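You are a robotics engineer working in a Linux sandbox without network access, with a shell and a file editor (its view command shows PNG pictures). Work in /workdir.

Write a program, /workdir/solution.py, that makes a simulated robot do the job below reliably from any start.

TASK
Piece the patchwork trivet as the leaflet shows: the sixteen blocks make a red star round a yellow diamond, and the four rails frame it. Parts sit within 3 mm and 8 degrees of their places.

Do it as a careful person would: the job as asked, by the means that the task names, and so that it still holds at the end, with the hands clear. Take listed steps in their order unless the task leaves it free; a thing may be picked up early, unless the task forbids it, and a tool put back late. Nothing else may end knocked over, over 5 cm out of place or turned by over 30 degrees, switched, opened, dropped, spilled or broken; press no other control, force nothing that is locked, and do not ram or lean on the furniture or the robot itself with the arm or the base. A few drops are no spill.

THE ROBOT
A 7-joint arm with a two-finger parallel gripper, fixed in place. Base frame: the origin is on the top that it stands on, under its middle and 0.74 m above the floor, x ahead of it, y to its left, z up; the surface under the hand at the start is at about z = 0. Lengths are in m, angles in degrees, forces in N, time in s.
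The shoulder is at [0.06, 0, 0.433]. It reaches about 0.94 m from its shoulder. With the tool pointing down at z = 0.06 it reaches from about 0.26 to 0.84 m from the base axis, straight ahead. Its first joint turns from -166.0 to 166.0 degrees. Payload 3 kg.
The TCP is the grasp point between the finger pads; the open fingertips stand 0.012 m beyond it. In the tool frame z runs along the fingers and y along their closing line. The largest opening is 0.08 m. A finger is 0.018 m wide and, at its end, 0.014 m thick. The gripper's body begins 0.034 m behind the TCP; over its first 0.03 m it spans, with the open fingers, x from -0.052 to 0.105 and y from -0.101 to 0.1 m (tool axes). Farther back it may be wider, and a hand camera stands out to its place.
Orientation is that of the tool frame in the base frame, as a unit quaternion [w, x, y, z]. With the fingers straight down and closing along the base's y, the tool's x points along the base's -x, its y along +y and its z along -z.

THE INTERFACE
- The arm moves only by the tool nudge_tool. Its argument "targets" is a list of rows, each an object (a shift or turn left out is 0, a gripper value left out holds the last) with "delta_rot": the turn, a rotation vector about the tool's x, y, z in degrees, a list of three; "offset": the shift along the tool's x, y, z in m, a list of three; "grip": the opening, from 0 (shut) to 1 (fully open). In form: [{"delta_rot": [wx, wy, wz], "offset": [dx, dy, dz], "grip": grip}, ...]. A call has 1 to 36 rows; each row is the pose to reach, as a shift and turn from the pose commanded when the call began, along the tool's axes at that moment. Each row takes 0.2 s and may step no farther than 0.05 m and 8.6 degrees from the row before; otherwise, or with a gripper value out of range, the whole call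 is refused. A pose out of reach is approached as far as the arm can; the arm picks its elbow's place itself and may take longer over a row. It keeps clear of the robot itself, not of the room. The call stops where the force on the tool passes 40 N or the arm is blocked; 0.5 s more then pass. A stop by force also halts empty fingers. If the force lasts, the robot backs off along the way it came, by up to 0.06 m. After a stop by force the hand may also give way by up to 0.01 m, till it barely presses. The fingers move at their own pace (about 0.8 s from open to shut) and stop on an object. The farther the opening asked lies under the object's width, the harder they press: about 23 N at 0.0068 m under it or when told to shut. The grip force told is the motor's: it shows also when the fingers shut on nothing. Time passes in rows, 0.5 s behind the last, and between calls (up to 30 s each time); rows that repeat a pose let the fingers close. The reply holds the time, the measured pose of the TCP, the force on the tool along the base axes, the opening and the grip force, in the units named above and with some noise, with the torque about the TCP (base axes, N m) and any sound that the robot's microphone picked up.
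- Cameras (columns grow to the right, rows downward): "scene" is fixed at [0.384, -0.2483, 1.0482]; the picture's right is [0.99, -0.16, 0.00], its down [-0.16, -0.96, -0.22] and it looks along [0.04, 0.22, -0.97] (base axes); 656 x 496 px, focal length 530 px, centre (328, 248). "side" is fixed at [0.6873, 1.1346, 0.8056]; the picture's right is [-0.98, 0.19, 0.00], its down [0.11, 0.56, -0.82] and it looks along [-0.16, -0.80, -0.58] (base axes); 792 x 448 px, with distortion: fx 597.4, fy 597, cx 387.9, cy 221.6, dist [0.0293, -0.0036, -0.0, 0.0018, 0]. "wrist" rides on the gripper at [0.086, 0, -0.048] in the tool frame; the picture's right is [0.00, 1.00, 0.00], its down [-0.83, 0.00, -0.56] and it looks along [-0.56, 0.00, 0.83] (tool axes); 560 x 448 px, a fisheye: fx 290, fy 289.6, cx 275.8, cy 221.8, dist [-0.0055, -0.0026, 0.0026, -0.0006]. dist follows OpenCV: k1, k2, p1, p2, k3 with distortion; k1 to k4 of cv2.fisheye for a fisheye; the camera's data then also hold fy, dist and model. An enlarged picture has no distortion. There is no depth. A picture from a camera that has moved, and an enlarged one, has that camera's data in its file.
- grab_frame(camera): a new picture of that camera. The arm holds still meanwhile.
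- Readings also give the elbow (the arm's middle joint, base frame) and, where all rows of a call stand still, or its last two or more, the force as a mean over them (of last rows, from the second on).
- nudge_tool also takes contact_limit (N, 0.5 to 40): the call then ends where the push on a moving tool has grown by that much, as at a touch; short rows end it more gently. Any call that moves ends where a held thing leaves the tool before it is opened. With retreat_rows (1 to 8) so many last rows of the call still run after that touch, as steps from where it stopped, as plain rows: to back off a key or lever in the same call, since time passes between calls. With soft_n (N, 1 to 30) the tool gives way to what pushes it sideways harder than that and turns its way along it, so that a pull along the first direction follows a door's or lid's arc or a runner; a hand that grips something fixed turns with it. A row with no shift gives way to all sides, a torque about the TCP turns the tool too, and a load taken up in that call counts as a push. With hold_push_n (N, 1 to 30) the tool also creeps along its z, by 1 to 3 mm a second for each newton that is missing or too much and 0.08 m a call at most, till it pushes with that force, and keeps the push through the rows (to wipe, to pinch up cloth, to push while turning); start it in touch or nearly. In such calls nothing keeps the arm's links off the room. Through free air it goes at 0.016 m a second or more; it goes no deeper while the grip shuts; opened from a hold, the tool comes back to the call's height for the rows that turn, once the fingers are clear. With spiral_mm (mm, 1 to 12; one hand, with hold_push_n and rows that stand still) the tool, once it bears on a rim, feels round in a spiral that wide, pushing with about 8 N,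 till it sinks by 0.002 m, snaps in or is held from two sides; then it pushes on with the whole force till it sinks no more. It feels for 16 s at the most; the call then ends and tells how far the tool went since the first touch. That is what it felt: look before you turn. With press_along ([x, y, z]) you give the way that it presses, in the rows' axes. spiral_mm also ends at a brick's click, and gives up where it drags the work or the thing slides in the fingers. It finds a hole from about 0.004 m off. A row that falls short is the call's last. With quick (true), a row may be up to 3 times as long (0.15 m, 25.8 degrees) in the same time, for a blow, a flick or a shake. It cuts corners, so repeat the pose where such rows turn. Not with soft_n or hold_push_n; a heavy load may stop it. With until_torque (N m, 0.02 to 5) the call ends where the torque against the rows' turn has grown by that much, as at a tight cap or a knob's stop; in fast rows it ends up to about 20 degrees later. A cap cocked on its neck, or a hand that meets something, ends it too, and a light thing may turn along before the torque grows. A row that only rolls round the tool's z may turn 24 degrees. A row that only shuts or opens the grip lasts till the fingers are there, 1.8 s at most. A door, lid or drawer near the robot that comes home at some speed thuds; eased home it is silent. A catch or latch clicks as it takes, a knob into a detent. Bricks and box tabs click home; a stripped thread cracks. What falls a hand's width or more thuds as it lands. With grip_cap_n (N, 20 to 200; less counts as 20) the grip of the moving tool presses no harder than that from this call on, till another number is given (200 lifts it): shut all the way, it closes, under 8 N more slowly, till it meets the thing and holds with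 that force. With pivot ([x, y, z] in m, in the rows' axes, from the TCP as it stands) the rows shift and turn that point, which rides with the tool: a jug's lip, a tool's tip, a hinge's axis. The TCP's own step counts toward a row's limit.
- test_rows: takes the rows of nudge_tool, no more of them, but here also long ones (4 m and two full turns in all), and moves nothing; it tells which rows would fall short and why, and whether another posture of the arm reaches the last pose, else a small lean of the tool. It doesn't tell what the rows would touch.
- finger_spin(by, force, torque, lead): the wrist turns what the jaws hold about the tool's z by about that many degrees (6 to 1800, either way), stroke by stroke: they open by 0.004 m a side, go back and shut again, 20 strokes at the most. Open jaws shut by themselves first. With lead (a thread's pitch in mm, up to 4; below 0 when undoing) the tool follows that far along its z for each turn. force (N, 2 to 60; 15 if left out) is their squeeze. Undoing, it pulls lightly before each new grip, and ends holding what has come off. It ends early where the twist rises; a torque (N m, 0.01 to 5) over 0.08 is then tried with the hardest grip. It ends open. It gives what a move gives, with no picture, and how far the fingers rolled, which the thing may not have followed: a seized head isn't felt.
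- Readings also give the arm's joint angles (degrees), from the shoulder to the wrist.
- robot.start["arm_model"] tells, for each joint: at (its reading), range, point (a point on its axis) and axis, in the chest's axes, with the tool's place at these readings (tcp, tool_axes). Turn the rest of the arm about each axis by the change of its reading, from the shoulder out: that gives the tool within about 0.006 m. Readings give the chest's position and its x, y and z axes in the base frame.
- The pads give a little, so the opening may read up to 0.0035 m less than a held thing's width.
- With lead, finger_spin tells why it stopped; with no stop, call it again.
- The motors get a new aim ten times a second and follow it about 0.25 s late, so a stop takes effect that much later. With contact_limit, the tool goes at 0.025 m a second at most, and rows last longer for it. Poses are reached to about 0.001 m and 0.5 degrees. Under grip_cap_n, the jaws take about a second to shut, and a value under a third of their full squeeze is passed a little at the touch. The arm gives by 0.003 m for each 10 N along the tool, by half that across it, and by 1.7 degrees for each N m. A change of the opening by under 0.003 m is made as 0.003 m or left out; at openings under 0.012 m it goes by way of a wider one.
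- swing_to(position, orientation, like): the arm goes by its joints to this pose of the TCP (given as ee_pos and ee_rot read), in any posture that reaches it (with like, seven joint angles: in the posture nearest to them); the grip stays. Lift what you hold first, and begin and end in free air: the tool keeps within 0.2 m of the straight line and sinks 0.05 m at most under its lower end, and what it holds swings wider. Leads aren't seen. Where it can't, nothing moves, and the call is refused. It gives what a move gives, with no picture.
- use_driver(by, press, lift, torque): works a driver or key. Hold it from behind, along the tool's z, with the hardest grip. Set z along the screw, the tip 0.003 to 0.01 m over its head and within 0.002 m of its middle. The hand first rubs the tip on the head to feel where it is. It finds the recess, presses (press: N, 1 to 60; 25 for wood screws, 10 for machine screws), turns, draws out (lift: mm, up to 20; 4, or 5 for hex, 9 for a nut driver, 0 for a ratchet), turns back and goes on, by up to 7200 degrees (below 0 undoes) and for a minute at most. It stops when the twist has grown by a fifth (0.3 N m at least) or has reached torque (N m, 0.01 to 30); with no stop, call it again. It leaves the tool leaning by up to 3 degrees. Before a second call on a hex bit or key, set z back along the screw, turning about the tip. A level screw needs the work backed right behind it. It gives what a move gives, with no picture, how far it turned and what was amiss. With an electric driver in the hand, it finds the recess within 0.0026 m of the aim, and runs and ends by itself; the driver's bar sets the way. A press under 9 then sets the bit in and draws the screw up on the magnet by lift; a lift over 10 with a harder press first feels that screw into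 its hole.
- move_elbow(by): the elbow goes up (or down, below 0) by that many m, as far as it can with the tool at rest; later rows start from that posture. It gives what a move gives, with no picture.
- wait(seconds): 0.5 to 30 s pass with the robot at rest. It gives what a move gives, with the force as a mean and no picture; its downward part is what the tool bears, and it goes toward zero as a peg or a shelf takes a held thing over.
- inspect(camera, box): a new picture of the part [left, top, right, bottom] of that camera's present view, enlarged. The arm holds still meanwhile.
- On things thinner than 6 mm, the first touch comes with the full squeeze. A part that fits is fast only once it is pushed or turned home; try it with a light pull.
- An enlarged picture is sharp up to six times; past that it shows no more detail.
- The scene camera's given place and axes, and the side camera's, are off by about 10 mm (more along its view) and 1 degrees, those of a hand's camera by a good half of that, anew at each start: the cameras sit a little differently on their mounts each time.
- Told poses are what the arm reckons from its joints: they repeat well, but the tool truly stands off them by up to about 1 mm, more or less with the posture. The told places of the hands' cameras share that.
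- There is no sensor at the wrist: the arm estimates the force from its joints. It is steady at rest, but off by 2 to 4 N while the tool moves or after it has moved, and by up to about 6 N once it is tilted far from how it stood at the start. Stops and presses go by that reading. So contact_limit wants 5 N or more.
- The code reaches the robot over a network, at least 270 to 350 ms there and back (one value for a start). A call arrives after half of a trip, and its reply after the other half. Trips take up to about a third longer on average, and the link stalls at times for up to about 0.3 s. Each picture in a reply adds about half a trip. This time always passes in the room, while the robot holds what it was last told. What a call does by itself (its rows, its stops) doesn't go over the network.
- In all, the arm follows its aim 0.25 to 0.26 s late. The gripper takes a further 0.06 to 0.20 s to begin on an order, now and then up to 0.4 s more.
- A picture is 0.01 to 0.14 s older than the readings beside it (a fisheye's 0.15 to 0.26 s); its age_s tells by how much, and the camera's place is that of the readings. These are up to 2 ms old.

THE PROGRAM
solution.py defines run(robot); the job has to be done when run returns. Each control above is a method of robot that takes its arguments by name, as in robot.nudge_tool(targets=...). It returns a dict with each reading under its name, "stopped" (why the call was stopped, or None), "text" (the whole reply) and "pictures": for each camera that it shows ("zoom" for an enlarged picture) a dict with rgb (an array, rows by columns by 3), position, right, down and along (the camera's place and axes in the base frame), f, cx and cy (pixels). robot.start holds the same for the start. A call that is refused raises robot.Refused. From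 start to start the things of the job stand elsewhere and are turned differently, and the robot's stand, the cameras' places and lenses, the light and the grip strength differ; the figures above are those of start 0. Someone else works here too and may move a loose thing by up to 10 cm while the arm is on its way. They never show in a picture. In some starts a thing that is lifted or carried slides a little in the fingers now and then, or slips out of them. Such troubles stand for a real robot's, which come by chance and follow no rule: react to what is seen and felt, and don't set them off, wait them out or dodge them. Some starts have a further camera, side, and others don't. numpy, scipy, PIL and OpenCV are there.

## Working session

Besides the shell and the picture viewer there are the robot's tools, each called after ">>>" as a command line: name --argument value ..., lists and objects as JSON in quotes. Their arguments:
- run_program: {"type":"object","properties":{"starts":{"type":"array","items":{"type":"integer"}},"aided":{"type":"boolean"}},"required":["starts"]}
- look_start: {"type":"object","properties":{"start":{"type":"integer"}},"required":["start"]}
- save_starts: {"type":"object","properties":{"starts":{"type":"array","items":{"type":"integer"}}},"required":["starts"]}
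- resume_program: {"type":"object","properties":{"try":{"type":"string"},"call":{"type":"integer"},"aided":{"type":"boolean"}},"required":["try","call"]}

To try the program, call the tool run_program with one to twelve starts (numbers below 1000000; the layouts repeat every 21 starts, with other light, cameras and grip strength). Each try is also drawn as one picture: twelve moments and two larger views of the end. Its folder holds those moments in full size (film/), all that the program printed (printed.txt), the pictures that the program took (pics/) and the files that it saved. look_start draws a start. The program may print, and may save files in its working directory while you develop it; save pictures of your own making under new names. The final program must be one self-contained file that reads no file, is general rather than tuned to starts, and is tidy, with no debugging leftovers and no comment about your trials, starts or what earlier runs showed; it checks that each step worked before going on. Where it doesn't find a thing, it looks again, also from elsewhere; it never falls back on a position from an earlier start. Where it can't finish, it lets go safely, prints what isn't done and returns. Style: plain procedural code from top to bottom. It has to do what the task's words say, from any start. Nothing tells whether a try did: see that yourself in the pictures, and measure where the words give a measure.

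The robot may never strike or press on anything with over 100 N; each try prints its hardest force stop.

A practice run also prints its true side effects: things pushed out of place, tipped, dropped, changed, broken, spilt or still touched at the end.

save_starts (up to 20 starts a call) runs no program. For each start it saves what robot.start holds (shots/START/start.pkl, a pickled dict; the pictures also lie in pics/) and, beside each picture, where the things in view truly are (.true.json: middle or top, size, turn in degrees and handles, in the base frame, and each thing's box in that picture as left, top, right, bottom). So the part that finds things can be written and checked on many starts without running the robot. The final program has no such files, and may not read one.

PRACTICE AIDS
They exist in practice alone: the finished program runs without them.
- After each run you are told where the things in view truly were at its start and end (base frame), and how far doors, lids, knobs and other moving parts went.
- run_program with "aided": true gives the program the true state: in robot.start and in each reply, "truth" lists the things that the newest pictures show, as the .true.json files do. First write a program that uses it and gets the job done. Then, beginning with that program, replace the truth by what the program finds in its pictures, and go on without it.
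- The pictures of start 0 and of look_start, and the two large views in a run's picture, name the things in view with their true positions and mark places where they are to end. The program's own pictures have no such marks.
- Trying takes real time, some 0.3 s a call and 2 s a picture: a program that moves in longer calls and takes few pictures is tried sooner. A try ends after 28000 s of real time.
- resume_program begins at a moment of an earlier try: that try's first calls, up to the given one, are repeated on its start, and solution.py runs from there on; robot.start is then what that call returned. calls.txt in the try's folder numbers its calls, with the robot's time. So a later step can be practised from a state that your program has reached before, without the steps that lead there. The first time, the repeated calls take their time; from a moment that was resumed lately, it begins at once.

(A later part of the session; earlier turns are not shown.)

```bash
cd /workdir; ls; wc -l src/*.py dev/shim.py; cat build.sh; cat src/a_head.py src/b_cam.py
```

```text
build.sh
dev
mont.py
pics
runs
shots
solution.py
src
start0
tmp
  138 src/a_head.py
  185 src/b_cam.py
  119 src/c_board.py
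   79 src/d_map.py
  182 src/e_parts.py
  293 src/f_arm.py
  183 src/g_survey.py
  415 src/h_job.py
   29 dev/shim.py
 1623 total
#!/bin/bash
cd /workdir; cat src/[a-z]_*.py > solution.py
for n in "$@"; do cat dev/$n.py >> solution.py; done
python -m pyflakes solution.py 2>/dev/null; python -c "import ast;ast.parse(open('solution.py').read())"
"""Piece the patchwork trivet: sixteen blocks row by row, then the four rails.

Everything is measured with the hand camera. Poses are 4x4 matrices in the base frame.
"""
import itertools

import cv2
import numpy as np
from scipy import ndimage
from scipy.optimize import least_squares
from scipy.spatial.transform import Rotation

# The kit, in metres. A part's frame is at the middle of its top face, z up; the
# coloured corner of a block (red or blue) lies towards (+x, +y).
BOARD_HALF, BOARD_THICK = 0.1148, 0.011
PITCH = 0.046
BLOCK_HALF, BLOCK_THICK, PAINT_HALF = 0.0225, 0.014, 0.0217
RAIL_HALF, RAIL_THICK = (0.103, 0.011), 0.014
RAIL_SEAT, HOLE_X, HOLE_RADIUS = (-0.0112, 0.1037), 0.075, 0.0035
SHORT_PEG, TALL_PEG = (0.0042, 0.0062, 0.002), (0.0037, 0.0162, 0.0015)  # radius, height, chamfer

# The robot.
SHOULDER = np.array([0.06, 0.0, 0.433])
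TIP, FULL_OPEN = 0.012, 0.08
CAMERA_AT, CAMERA_LEAN = (0.086, 0.0, -0.048), 34.2
HAND_BOXES = (((-0.021, -0.102, -0.11), (0.021, 0.102, -0.035)), ((0.075, -0.015, -0.087), (0.108, 0.015, -0.047)),
              ((0.03, -0.007, -0.095), (0.07, 0.007, -0.066)), ((-0.053, -0.025, -0.085), (-0.027, 0.025, -0.045)))
PLATE = (-0.2, -0.135, 0.074), (0.155, 0.215, 0.103)  # the arm stands on it, and it overhangs the table
COLUMN_RADIUS, PEDESTAL_RADIUS = 0.075, 0.115

S = {}  # what is known so far: the latest readings, the parts, the map


# ---------------------------------------------------------------- geometry

def pose(at=(0, 0, 0), turn=(0, 0, 0)):
    """A pose from a place and a rotation vector in degrees."""
    T = np.eye(4)
    T[:3, :3] = Rotation.from_rotvec(np.array(turn, float), degrees=True).as_matrix()
    T[:3, 3] = at
    return T


def spin(degrees):
    return pose(turn=(0, 0, degrees))


def inverse(T):
    return np.linalg.inv(T)


def raised(T, height):
    return pose((0, 0, height)) @ T


def carry(T, points):
    return np.asarray(points) @ T[:3, :3].T + T[:3, 3]


def carry_all(poses, points):
    """Points (P, 3) or (N, P, 3) carried by each of N poses."""
    return points @ poses[:, :3, :3].transpose(0, 2, 1) + poses[:, None, :3, 3]


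def rotation_of(T):
    return Rotation.from_matrix(T[:3, :3]).as_rotvec(degrees=True)


def yaw_of(T):
    return np.degrees(np.arctan2(T[..., 1, 0], T[..., 0, 0]))


def tilt_of(T):
    return np.degrees(np.arccos(min(1.0, abs(T[2, 2]))))


def wrap(angle, period=360):
    return (angle + period / 2) % period - period / 2


def apart(A, B):
    """Level distance between two poses."""
    return np.linalg.norm(A[:2, 3] - B[:2, 3])


def azimuth(point):
    return np.degrees(np.arctan2(point[..., 1] - SHOULDER[1], point[..., 0] - SHOULDER[0]))


def radius_of(point):
    return np.linalg.norm(point[..., :2] - SHOULDER[:2], axis=-1)


def hand_pose(at, yaw, lean=0.0):
    """Fingers down, the camera's side towards yaw, leaning about the closing line."""
    return pose(at, (0, 0, yaw)) @ pose(turn=(180, 0, 0)) @ pose(turn=(0, lean, 0))


def polar(radius, angle, z):
    return SHOULDER[0] + radius * np.cos(np.radians(angle)), radius * np.sin(np.radians(angle)), z


def camera_on_hand():
    return pose(CAMERA_AT, (0, -CAMERA_LEAN, 0)) @ spin(90)


def levelled(T, z):
    return pose((T[0, 3], T[1, 3], z), (0, 0, yaw_of(T)))


def like_turns(kind):
    """The turns after which a part looks the same."""
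    return {"cream": (0, 90, 180, 270), "rail": (0, 180)}.get(kind, (0,))


def half_size(kind):
    """Half length, half width and thickness of a part."""
    return (*RAIL_HALF, RAIL_THICK) if kind == "rail" else (BLOCK_HALF, BLOCK_HALF, BLOCK_THICK)


def box_of(kind, T):
    hx, hy, thick = half_size(kind)
    return T, np.array([-hx, -hy, -thick]), np.array([hx, hy, 0.0])


def box_points(low, high, step):
    """Points on a box's surface."""
    ticks = [np.linspace(a, b, int(np.ceil((b - a) / step - 1e-6)) + 1) for a, b in zip(low, high)]
    grid = np.stack(np.meshgrid(*ticks), -1).reshape(-1, 3)
    return grid[(np.isclose(grid, low) | np.isclose(grid, high)).any(1)]


def box_distance(points, T, low, high):
    local = (points - T[:3, 3]) @ T[:3, :3]
    gap = np.maximum(low - local, local - high)
    return np.linalg.norm(np.maximum(gap, 0), axis=-1) + np.minimum(gap.max(-1), 0)


# ---------------------------------------------------------------- pictures

def make_view(picture, opening):
    told = np.eye(4)
    u, _, vt = np.linalg.svd(np.column_stack([picture[k] for k in ("right", "down", "along")]))
    told[:3, :3], told[:3, 3] = u @ vt, picture["position"]
    return {"rgb": np.ascontiguousarray(picture["rgb"]), "told": told, "opening": opening,
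            "hand": told @ inverse(camera_on_hand()),
            "focal": np.array([picture["f"], picture.get("fy", picture["f"])]),
            "centre": np.array([picture["cx"], picture["cy"]]) - 0.5,
            "dist": picture["dist"] if picture.get("model") == "fisheye" else None}


def camera_of(view):
    """Where the camera truly was: its told pose, corrected by the measured mounting."""
    return view["told"] @ S["mount"]


def project(view, points):
    c = carry(inverse(camera_of(view)), points)
    if view["dist"] is None:
        scale = 1 / np.maximum(c[..., 2], 1e-6)
    else:
        r = np.hypot(c[..., 0], c[..., 1]) + 1e-12
        t = np.arctan2(r, c[..., 2])
        k, t2 = view["dist"], np.minimum(t * t, 2.0)
        scale = t * (1 + t2 * (k[0] + t2 * (k[1] + t2 * (k[2] + t2 * k[3])))) / r
    return c[..., :2] * scale[..., None] * view["focal"] + view["centre"]


def finger_boxes(hand, opening):
    boxes = []
    for side in (-1, 1):
        for y0, y1, z0, z1 in ((0, 0.015, -0.009, TIP), (0.008, 0.024, -0.02, -0.004), (0.016, 0.034, -0.04, -0.014)):
            ys = sorted((side * (opening / 2 + y0), side * (opening / 2 + y1)))
            boxes.append((hand, np.array([-0.0095, ys[0], z0]), np.array([0.0095, ys[1], z1])))
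    return boxes


def hidden(eye, points, boxes, margin):
    """Which points have one of the boxes between them and the eye."""
    out = np.zeros(points.shape[:-1], bool)
    for T, low, high in boxes:
        back = inverse(T)
        start = carry(back, eye)
        way = carry(back, points) - start
        way[np.abs(way) < 1e-9] = 1e-9
        a, b = (low - margin - start) / way, (high + margin - start) / way
        enter, leave = np.minimum(a, b).max(-1), np.maximum(a, b).min(-1)
        out |= (enter < leave) & (enter < 1) & (leave > 0)
    return out


def usable_pixels(view):
    """The part of a picture that shows the room: not the hand, nor the lens's dark rim."""
    if "usable" not in view:
        rows, columns = view["rgb"].shape[:2]
        mask = np.zeros((rows, columns), np.uint8)
        mask[2:-2, 2:-2] = 1
        body = (view["hand"], np.array([-0.03, -0.1, -0.09]), np.array([0.03, 0.1, -0.033]))
        grid = np.stack(np.meshgrid([0, 1], np.linspace(0, 1, 9), [0, 1]), -1).reshape(-1, 3)
        for T, low, high in finger_boxes(view["hand"], view["opening"]) + [body]:
            margin = 0.001 if S.get("calibrated") else 0.007
            outline = project(view, carry(T, low - margin + grid * (high - low + 2 * margin)))
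            cv2.fillConvexPoly(mask, cv2.convexHull(np.clip(outline, -2e4, 2e4).astype(np.int32)), 0)
        if view["dist"] is not None:
            v, u = np.ogrid[:rows, :columns]
            mask[np.hypot(u - view["centre"][0], v - view["centre"][1]) > 1.06 * view["focal"][0]] = 0
        view["usable"] = mask
    return view["usable"]


def sample(image, uv, how=cv2.INTER_LINEAR):
    uv = np.asarray(uv, np.float32)
    return cv2.remap(image, uv.reshape(-1, uv.shape[-2], 2), None, how)


def plan_view(view, T, half, step):
    """The picture laid flat on the xy plane of T (columns along x, rows along y), and where it is valid."""
    n = int(round(half / step / 4))
    ticks = (np.arange(2 * n + 1) - n) * 4 * step
    x, y = np.meshgrid(ticks, ticks)
    coarse = project(view, carry(T, np.stack([x, y, 0 * x], -1))).astype(np.float32)
    fine = np.arange(8 * n + 1, dtype=np.float32) / 4
    uv = cv2.remap(np.clip(coarse, -1e4, 1e4), *np.meshgrid(fine, fine), cv2.INTER_LINEAR)
    shrink = step * view["focal"][0] / np.linalg.norm(camera_of(view)[:3, 3] - T[:3, 3])
    rgb = cv2.GaussianBlur(view["rgb"], (0, 0), shrink / 2) if shrink > 1.5 else view["rgb"]
    return sample(rgb, uv), sample(usable_pixels(view), uv, cv2.INTER_NEAREST) > 0


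def plan_point(T, image, step, pixel):
    middle = (image.shape[0] - 1) / 2
    return carry(T, [(pixel[0] - middle) * step, (pixel[1] - middle) * step, 0.0])


def ratio(rgb, a, b):
    """How far channel a exceeds channel b, whatever the brightness."""
    rgb = np.asarray(rgb, np.float32)
    return (rgb[..., a] - rgb[..., b]) / (rgb[..., a] + rgb[..., b] + 12)


def colours_of(view):
    """The picture, weighted so that paint stands out against bare wood."""
    return view["rgb"].astype(np.float32) * np.float32([0.6, 0.8, 1.2])


def is_green(rgb):
    return (ratio(rgb, 1, 0) > 0.06) & (ratio(rgb, 1, 2) > -0.03)


# ---------------------------------------------------------------- fitting a model's edges to a picture

def segment(a, b, inward, count, trim=0.1):
    """Points along a straight edge, each with its direction and the way into the plain side."""
    t = np.linspace(trim, 1 - trim, count)[:, None]
    a, b = np.array(a, float), np.array(b, float)
    return np.stack(np.broadcast_arrays(a + t * (b - a), (b - a) / np.linalg.norm(b - a), np.array(inward, float)), 1)


def turned(edges, degrees):
    return edges @ spin(degrees)[:3, :3].T


def measure_edges(view, T, edges, feature, floor, reach, boxes):
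    """Walk from the plain side across each edge and find the first clear change of colour."""
    points = carry(T, edges[:, 0])
    uv = project(view, points)
    along = project(view, points + 1e-4 * edges[:, 1] @ T[:3, :3].T) - uv
    inward = project(view, points + 1e-4 * edges[:, 2] @ T[:3, :3].T) - uv
    along /= np.linalg.norm(along, axis=1, keepdims=True) + 1e-12
    normal = along[:, ::-1] * (1, -1)
    stretch = (normal * inward).sum(1) / 1e-4
    normal *= -np.sign(stretch)[:, None]
    span = np.clip(np.abs(stretch) * reach, 3.5, 45)
    t = np.arange(-np.ceil(span.max()) - 1, np.ceil(span.max()) + 1.1, 0.5)
    lines = uv[:, None] + normal[:, None] * t[:, None]
    inside = np.abs(t) <= span[:, None]
    profile = sum(sample(feature, lines + along[:, None] * k).reshape(len(uv), len(t), -1) for k in (-2, -1, 0, 1, 2)) / 5
    slope = ndimage.gaussian_filter1d(profile, 1.5, axis=1, order=1) * 2
    slope = (np.linalg.norm(slope, axis=2) if slope.shape[2] > 1 else -slope[..., 0]) * inside
    peaks = (slope >= np.roll(slope, 1, 1)) & (slope > np.roll(slope, -1, 1))
    peaks &= slope > np.maximum(floor, 0.35 * slope.max(1, keepdims=True))
    k = np.clip(peaks.argmax(1), 1, len(t) - 2)
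    a, b, c = (slope[np.arange(len(uv)), k + d] for d in (-1, 0, 1))
    offset = t[k] + 0.25 * (a - c) / np.minimum(a - 2 * b + c, -1e-9)
    seen = (sample(usable_pixels(view), lines, cv2.INTER_NEAREST) > 0) | ~inside
    seen = seen.all(1) & ~hidden(camera_of(view)[:3, 3], points, boxes, 0.0007)
    return seen, peaks.any(1), uv + normal * offset[:, None], normal


def fit_edges(view, T, model, reaches, spread, boxes=()):
    """Refine pose T so that the model's edges meet the picture's.

    model(T) lists (edges, feature image, weakest slope); spread is how far T may be off
    (x, y, z, then turns). Returns the pose, the share of the visible edge points that fit,
    and the uncertainty that is left.
    """
    first, spread, change = T, np.array(spread, float), np.zeros(6)
    share, doubt = 0.0, spread
    for reach in reaches:
        groups = [(e[:, 0], *measure_edges(view, T, e, f, floor, reach, boxes)) for e, f, floor in model(T)]
        points, seen, found, goal, normal = (np.concatenate(column) for column in zip(*groups))
        use = seen & found
        if use.sum() < 12:
            return first, 0.0, spread
        points, goal, normal = points[use], goal[use], normal[use]
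        pixel = np.median(np.linalg.norm(carry(T, points) - camera_of(view)[:3, 3], axis=1)) / view["focal"][0]
        tolerance = max(0.5, 0.00008 / pixel)

        def misfit(x):
            moved = first @ pose(x[:3] * spread[:3], x[3:] * spread[3:])
            return ((project(view, carry(moved, points)) - goal) * normal).sum(1)

        for softness in np.geomspace(max(tolerance, reach / pixel / 2), tolerance, 5):
            error = misfit(change)
            slopes = np.column_stack([misfit(change + 1e-3 * d) - error for d in np.eye(6)]) / 1e-3
            weight = 1 / (1 + (error / softness) ** 2) ** 2 / softness ** 2
            stiffness = slopes.T @ (slopes * weight[:, None]) + np.eye(6)
            change = change - np.linalg.solve(stiffness, slopes.T @ (weight * error) + change)
        T = first @ pose(change[:3] * spread[:3], change[3:] * spread[3:])
        share = (np.abs(misfit(change)) < 2.5 * tolerance).sum() / seen.sum()
        doubt = np.sqrt(np.diag(np.linalg.inv(stiffness))) * spread
    return T, share, doubt
```

```bash
cd /workdir; cat src/c_board.py src/d_map.py
```

```text
# ---------------------------------------------------------------- the board

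def seats():
    """Every part's kind and place on the board, in the leaflet's order (the board's +y is its top)."""
    out = []
    for y in (1.5, 0.5, -0.5, -1.5):
        for x in (-1.5, -0.5, 0.5, 1.5):
            rim_x, rim_y = abs(x) > 1, abs(y) > 1
            kind = "cream" if rim_x and rim_y else "red" if rim_x or rim_y else "blue"
            corner = np.sign(x) * (-1 if rim_x else 1), np.sign(y) * (-1 if rim_y else 1)
            turn = np.degrees(np.arctan2(corner[1], corner[0])) - 45
            out.append({"kind": kind, "at": pose((x * PITCH, y * PITCH, BLOCK_THICK), (0, 0, turn)), "filled": False})
    for side in range(4):
        out.append({"kind": "rail", "at": spin(90 * side) @ pose((*RAIL_SEAT, RAIL_THICK)), "filled": False})
    return out


def free_pegs():
    pegs = []
    for seat in S["seats"]:
        if seat["filled"]:
            continue
        if seat["kind"] == "rail":
            pegs += [(carry(seat["at"], (x, 0, 0))[:2], TALL_PEG) for x in (-HOLE_X, HOLE_X)]
        else:
            pegs.append((seat["at"][:2, 3], SHORT_PEG))
    return pegs


def peg_outline(eye, at, radius, height, chamfer):
    """Points of a peg's outline as seen from the eye, all in the board's frame."""
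    angles = np.linspace(0, 2 * np.pi, 36, endpoint=False)
    ring = np.column_stack([np.cos(angles), np.sin(angles), 0 * angles])
    points = np.vstack([ring * r + (*at, z) for r, z in ((radius, 0), (radius, height - chamfer), (radius - chamfer, height))])
    sight = np.array([*at, height / 2]) - eye
    sight /= np.linalg.norm(sight)
    across = np.cross(sight, (0.001, 0, 1))
    across /= np.linalg.norm(across)
    outward = ring[::3] @ np.array([across, np.cross(sight, across), sight])
    rays = (points - eye) / ((points - eye) @ sight)[:, None]
    return np.stack([points[(rays @ outward.T).argmax(0)], np.cross(sight, outward), outward], 1)


def board_model(view):
    green = cv2.GaussianBlur(ratio(view["rgb"], 1, 0), (0, 0), 0.6)
    seam = segment((-PAINT_HALF, PAINT_HALF, 0), (PAINT_HALF, -PAINT_HALF, 0), (0.707, 0.707, 0), 6, 0.2)
    seams = [seam @ seat["at"][:3, :3].T + [seat["at"][:3, 3], (0, 0, 0), (0, 0, 0)]
             for seat in S["seats"] if seat["filled"] and seat["kind"] in ("red", "blue")]
    seams = [(np.concatenate(seams), colours_of(view), 2.5)] if seams else []

    def model(T):
        eye = carry(inverse(T), camera_of(view)[:3, 3])
        edges = [peg_outline(eye, at, *size) for at, size in free_pegs()]
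        for side in range(0, 360, 90):
            if turned(eye, -side)[1] < BOARD_HALF - 0.005:
                top = segment((-BOARD_HALF, BOARD_HALF, -0.0004), (BOARD_HALF, BOARD_HALF, -0.0004), (0, -1, 0), 24, 0.04)
                edges.append(turned(top, side))
        return [(np.concatenate(edges), green, 0.012)] + seams
    return model


def seated_boxes(T):
    return [box_of(seat["kind"], T @ seat["at"]) for seat in S["seats"] if seat["filled"]]


def board_pattern(step):
    """What the board should now look like from above: green, red and blue, and a rim that is not green."""
    n = int(0.135 / step)
    x, y = np.meshgrid(*[np.arange(-n, n + 1) * step] * 2)
    pattern = np.zeros((*x.shape, 3), np.float32)
    pattern[..., 0] = np.where(np.maximum(abs(x), abs(y)) < BOARD_HALF, 1, -1)
    for seat in S["seats"]:
        if seat["filled"]:
            local = carry(inverse(seat["at"]), np.stack([x, y, 0 * x], -1))
            hx, hy, _ = half_size(seat["kind"])
            covered = (abs(local[..., 0]) < hx) & (abs(local[..., 1]) < hy)
            pattern[covered] = -0.5
            if seat["kind"] in ("red", "blue"):
                pattern[covered & (local[..., 0] + local[..., 1] > 0), 1 if seat["kind"] == "red" else 2] = 1
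    return pattern


def spot_board(view, near, half, yaws):
    """Rough pose of the board within half of near, and how well it matches (1 is perfect)."""
    step, plane = 0.004, pose((near[0], near[1], S["level"]))
    rgb, valid = plan_view(view, plane, half + 0.17, step)
    colours = np.dstack([is_green(rgb), ratio(rgb, 0, 1) > 0.33, ratio(rgb, 2, 1) > 0.15]) * valid[..., None]
    pattern = np.pad(board_pattern(step), ((8, 8), (8, 8), (0, 0)))
    middle, best = (len(pattern) - 1) / 2, (-np.inf, None)
    for yaw in yaws:
        rotated = cv2.warpAffine(pattern, cv2.getRotationMatrix2D((middle, middle), -yaw, 1), pattern.shape[:2])
        _, score, _, pixel = cv2.minMaxLoc(cv2.matchTemplate(colours.astype(np.float32), rotated, cv2.TM_CCORR))
        if score > best[0]:
            best = score, pose(plan_point(plane, rgb, step, np.add(pixel, middle)), (0, 0, yaw))
    return best[1], best[0] / pattern.clip(0).sum()


def fit_board(view, T, reaches, spread, boxes=()):
    seated = [(at, low, high - (0, 0, 0.001)) for at, low, high in seated_boxes(T)]
    return fit_edges(view, T, board_model(view), reaches, spread, seated + list(boxes))


def solve_mount(views, boards):
    """The camera's mounting for which all views agree on one level board at the known height."""
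    corners = np.array([(x, y, 0) for x in (-0.08, 0.08) for y in (-0.08, 0.08)])
    in_camera = [carry(inverse(camera_of(v)) @ T, corners) for v, T in zip(views, boards)]

    def unpack(x):
        return pose(x[:3], x[3:6]), pose((x[6], x[7], S["level"]), (0, 0, x[8]))

    def misfit(x):
        mount, board = unpack(x)
        gaps = [carry(v["told"] @ mount, c) - carry(board, corners) for v, c in zip(views, in_camera)]
        return np.concatenate([np.ravel(gaps) / 0.0005, x[:3] / 0.01, x[3:6] / 0.6])

    result = least_squares(misfit, [0, 0, 0, 0, 0, 0, *boards[0][:2, 3], yaw_of(boards[0])], loss="soft_l1", x_scale="jac")
    return (*unpack(result.x), 0.0005 * np.sqrt(np.mean(result.fun[:-6] ** 2)))


# ---------------------------------------------------------------- a height map of what stands about

MAP_HALF, MAP_STEP, GRID_CELLS = 1.2, 0.005, 260
LOW_TOP, UNSEEN_TOP = 0.036, 0.31  # the parts stay under the first; all else is taken to reach the second until mapped


def stereo_points(first, second):
    """Points on what two neighbouring views both show."""
    a, b = camera_of(first)[:3, 3], camera_of(second)[:3, 3]
    base, step = np.linalg.norm(b - a), 0.0018
    along = (b - a) / base
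    up = np.array([0, 0, 1]) - along[2] * along
    up /= np.linalg.norm(up)
    plane = np.eye(4)
    plane[:3, :3], plane[:3, 3] = np.column_stack([along, np.cross(up, along), up]), (a + b) / 2 - up * a[2]
    (left, valid_left), (right, valid_right) = (plan_view(v, plane, 0.56, step) for v in (first, second))
    matcher = cv2.StereoSGBM_create(-16, 112, 7, P1=1200, P2=9000, disp12MaxDiff=1, preFilterCap=31,
                                    uniquenessRatio=12, speckleWindowSize=250, speckleRange=1)
    shift = matcher.compute(left, right) / 16.0
    row, column = np.nonzero((shift > -15) & (cv2.erode(valid_left.astype(np.uint8), np.ones((9, 9))) > 0))
    shift = shift[row, column]
    keep = cv2.erode(valid_right.astype(np.uint8), np.ones((9, 9)))[row, np.clip(column - shift, 0, len(left) - 1).astype(int)] > 0
    middle = (len(left) - 1) / 2
    ground = carry(plane, np.column_stack([column - middle, row - middle, 0 * row]) * step)
    return (ground + (a - ground) * (shift * step / (shift * step + base))[:, None])[keep]


def map_cell(points):
    cell = ((points[..., :2] + MAP_HALF) / MAP_STEP).astype(int)
    return tuple(np.moveaxis(np.clip(cell, 0, int(2 * MAP_HALF / MAP_STEP) - 1), -1, 0))


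def height_map(views):
    """Per cell, the greatest height that several pairs of views agree on."""
    size = int(2 * MAP_HALF / MAP_STEP)
    layers = []
    for first, second in zip(views, views[1:]):
        points = stereo_points(first, second)
        layer = np.full((size, size), -1.0, np.float32)
        np.maximum.at(layer, map_cell(points), points[:, 2])
        layers.append(ndimage.median_filter(layer, 3))
    return np.sort(layers, axis=0)[-2]


def build_map(views):
    """Keep the heights, and a grid of distances to everything that is taller than the parts."""
    heights = height_map(views)
    ticks = (np.arange(len(heights)) + 0.5) * MAP_STEP - MAP_HALF
    x, y = np.meshgrid(ticks, ticks, indexing="ij")
    heights[(x < PLATE[1][0] + 0.03) & (y > PLATE[0][1] - 0.03) & (y < PLATE[1][1] + 0.03)] = -1
    tall = ndimage.binary_opening(heights > LOW_TOP, np.ones((2, 2)))
    patches, _ = ndimage.label(tall)
    tall &= np.bincount(patches.ravel())[patches] > 30
    tops = np.where(tall, heights, 0)
    towering = ndimage.binary_opening(tops > 0.18, np.ones((3, 3)))
    tops[(heights == -1) & (ndimage.distance_transform_edt(~towering) * MAP_STEP < 0.07)] = 0.32
    corner = np.array(map_cell(S["board"][:3, 3])) - GRID_CELLS // 2
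    corner = np.clip(corner, 0, len(heights) - GRID_CELLS)
    tops = tops[corner[0]:corner[0] + GRID_CELLS, corner[1]:corner[1] + GRID_CELLS]
    solid = np.minimum(tops, 0.33)[..., None] > (np.arange(84) + 0.5) * MAP_STEP
    distance = ndimage.distance_transform_edt(~solid).astype(np.float32) - 0.5
    distance[solid] = 0.5 - ndimage.distance_transform_cdt(solid, "chessboard")[solid]
    S.update(heights=heights, distances=distance * MAP_STEP, grid_origin=np.append(corner * MAP_STEP - MAP_HALF, 0) + MAP_STEP / 2)


def tall_distance(points):
    if "distances" not in S:
        return points[..., 2] - UNSEEN_TOP
    cells = np.moveaxis((points - S["grid_origin"]) / MAP_STEP, -1, 0)
    above = np.maximum(points[..., 2] - S["distances"].shape[2] * MAP_STEP, 0)
    return ndimage.map_coordinates(S["distances"], cells, order=1, mode="nearest") + above


def in_sight(eye, point):
    """Whether nothing tall, nor the robot's stand, is between the eye and the point."""
    line = point + (eye - point) * np.linspace(0.06, 1, 40)[:, None]
    return min(tall_distance(line).min() + 0.004, stand_distance(line).min()) > 0
```

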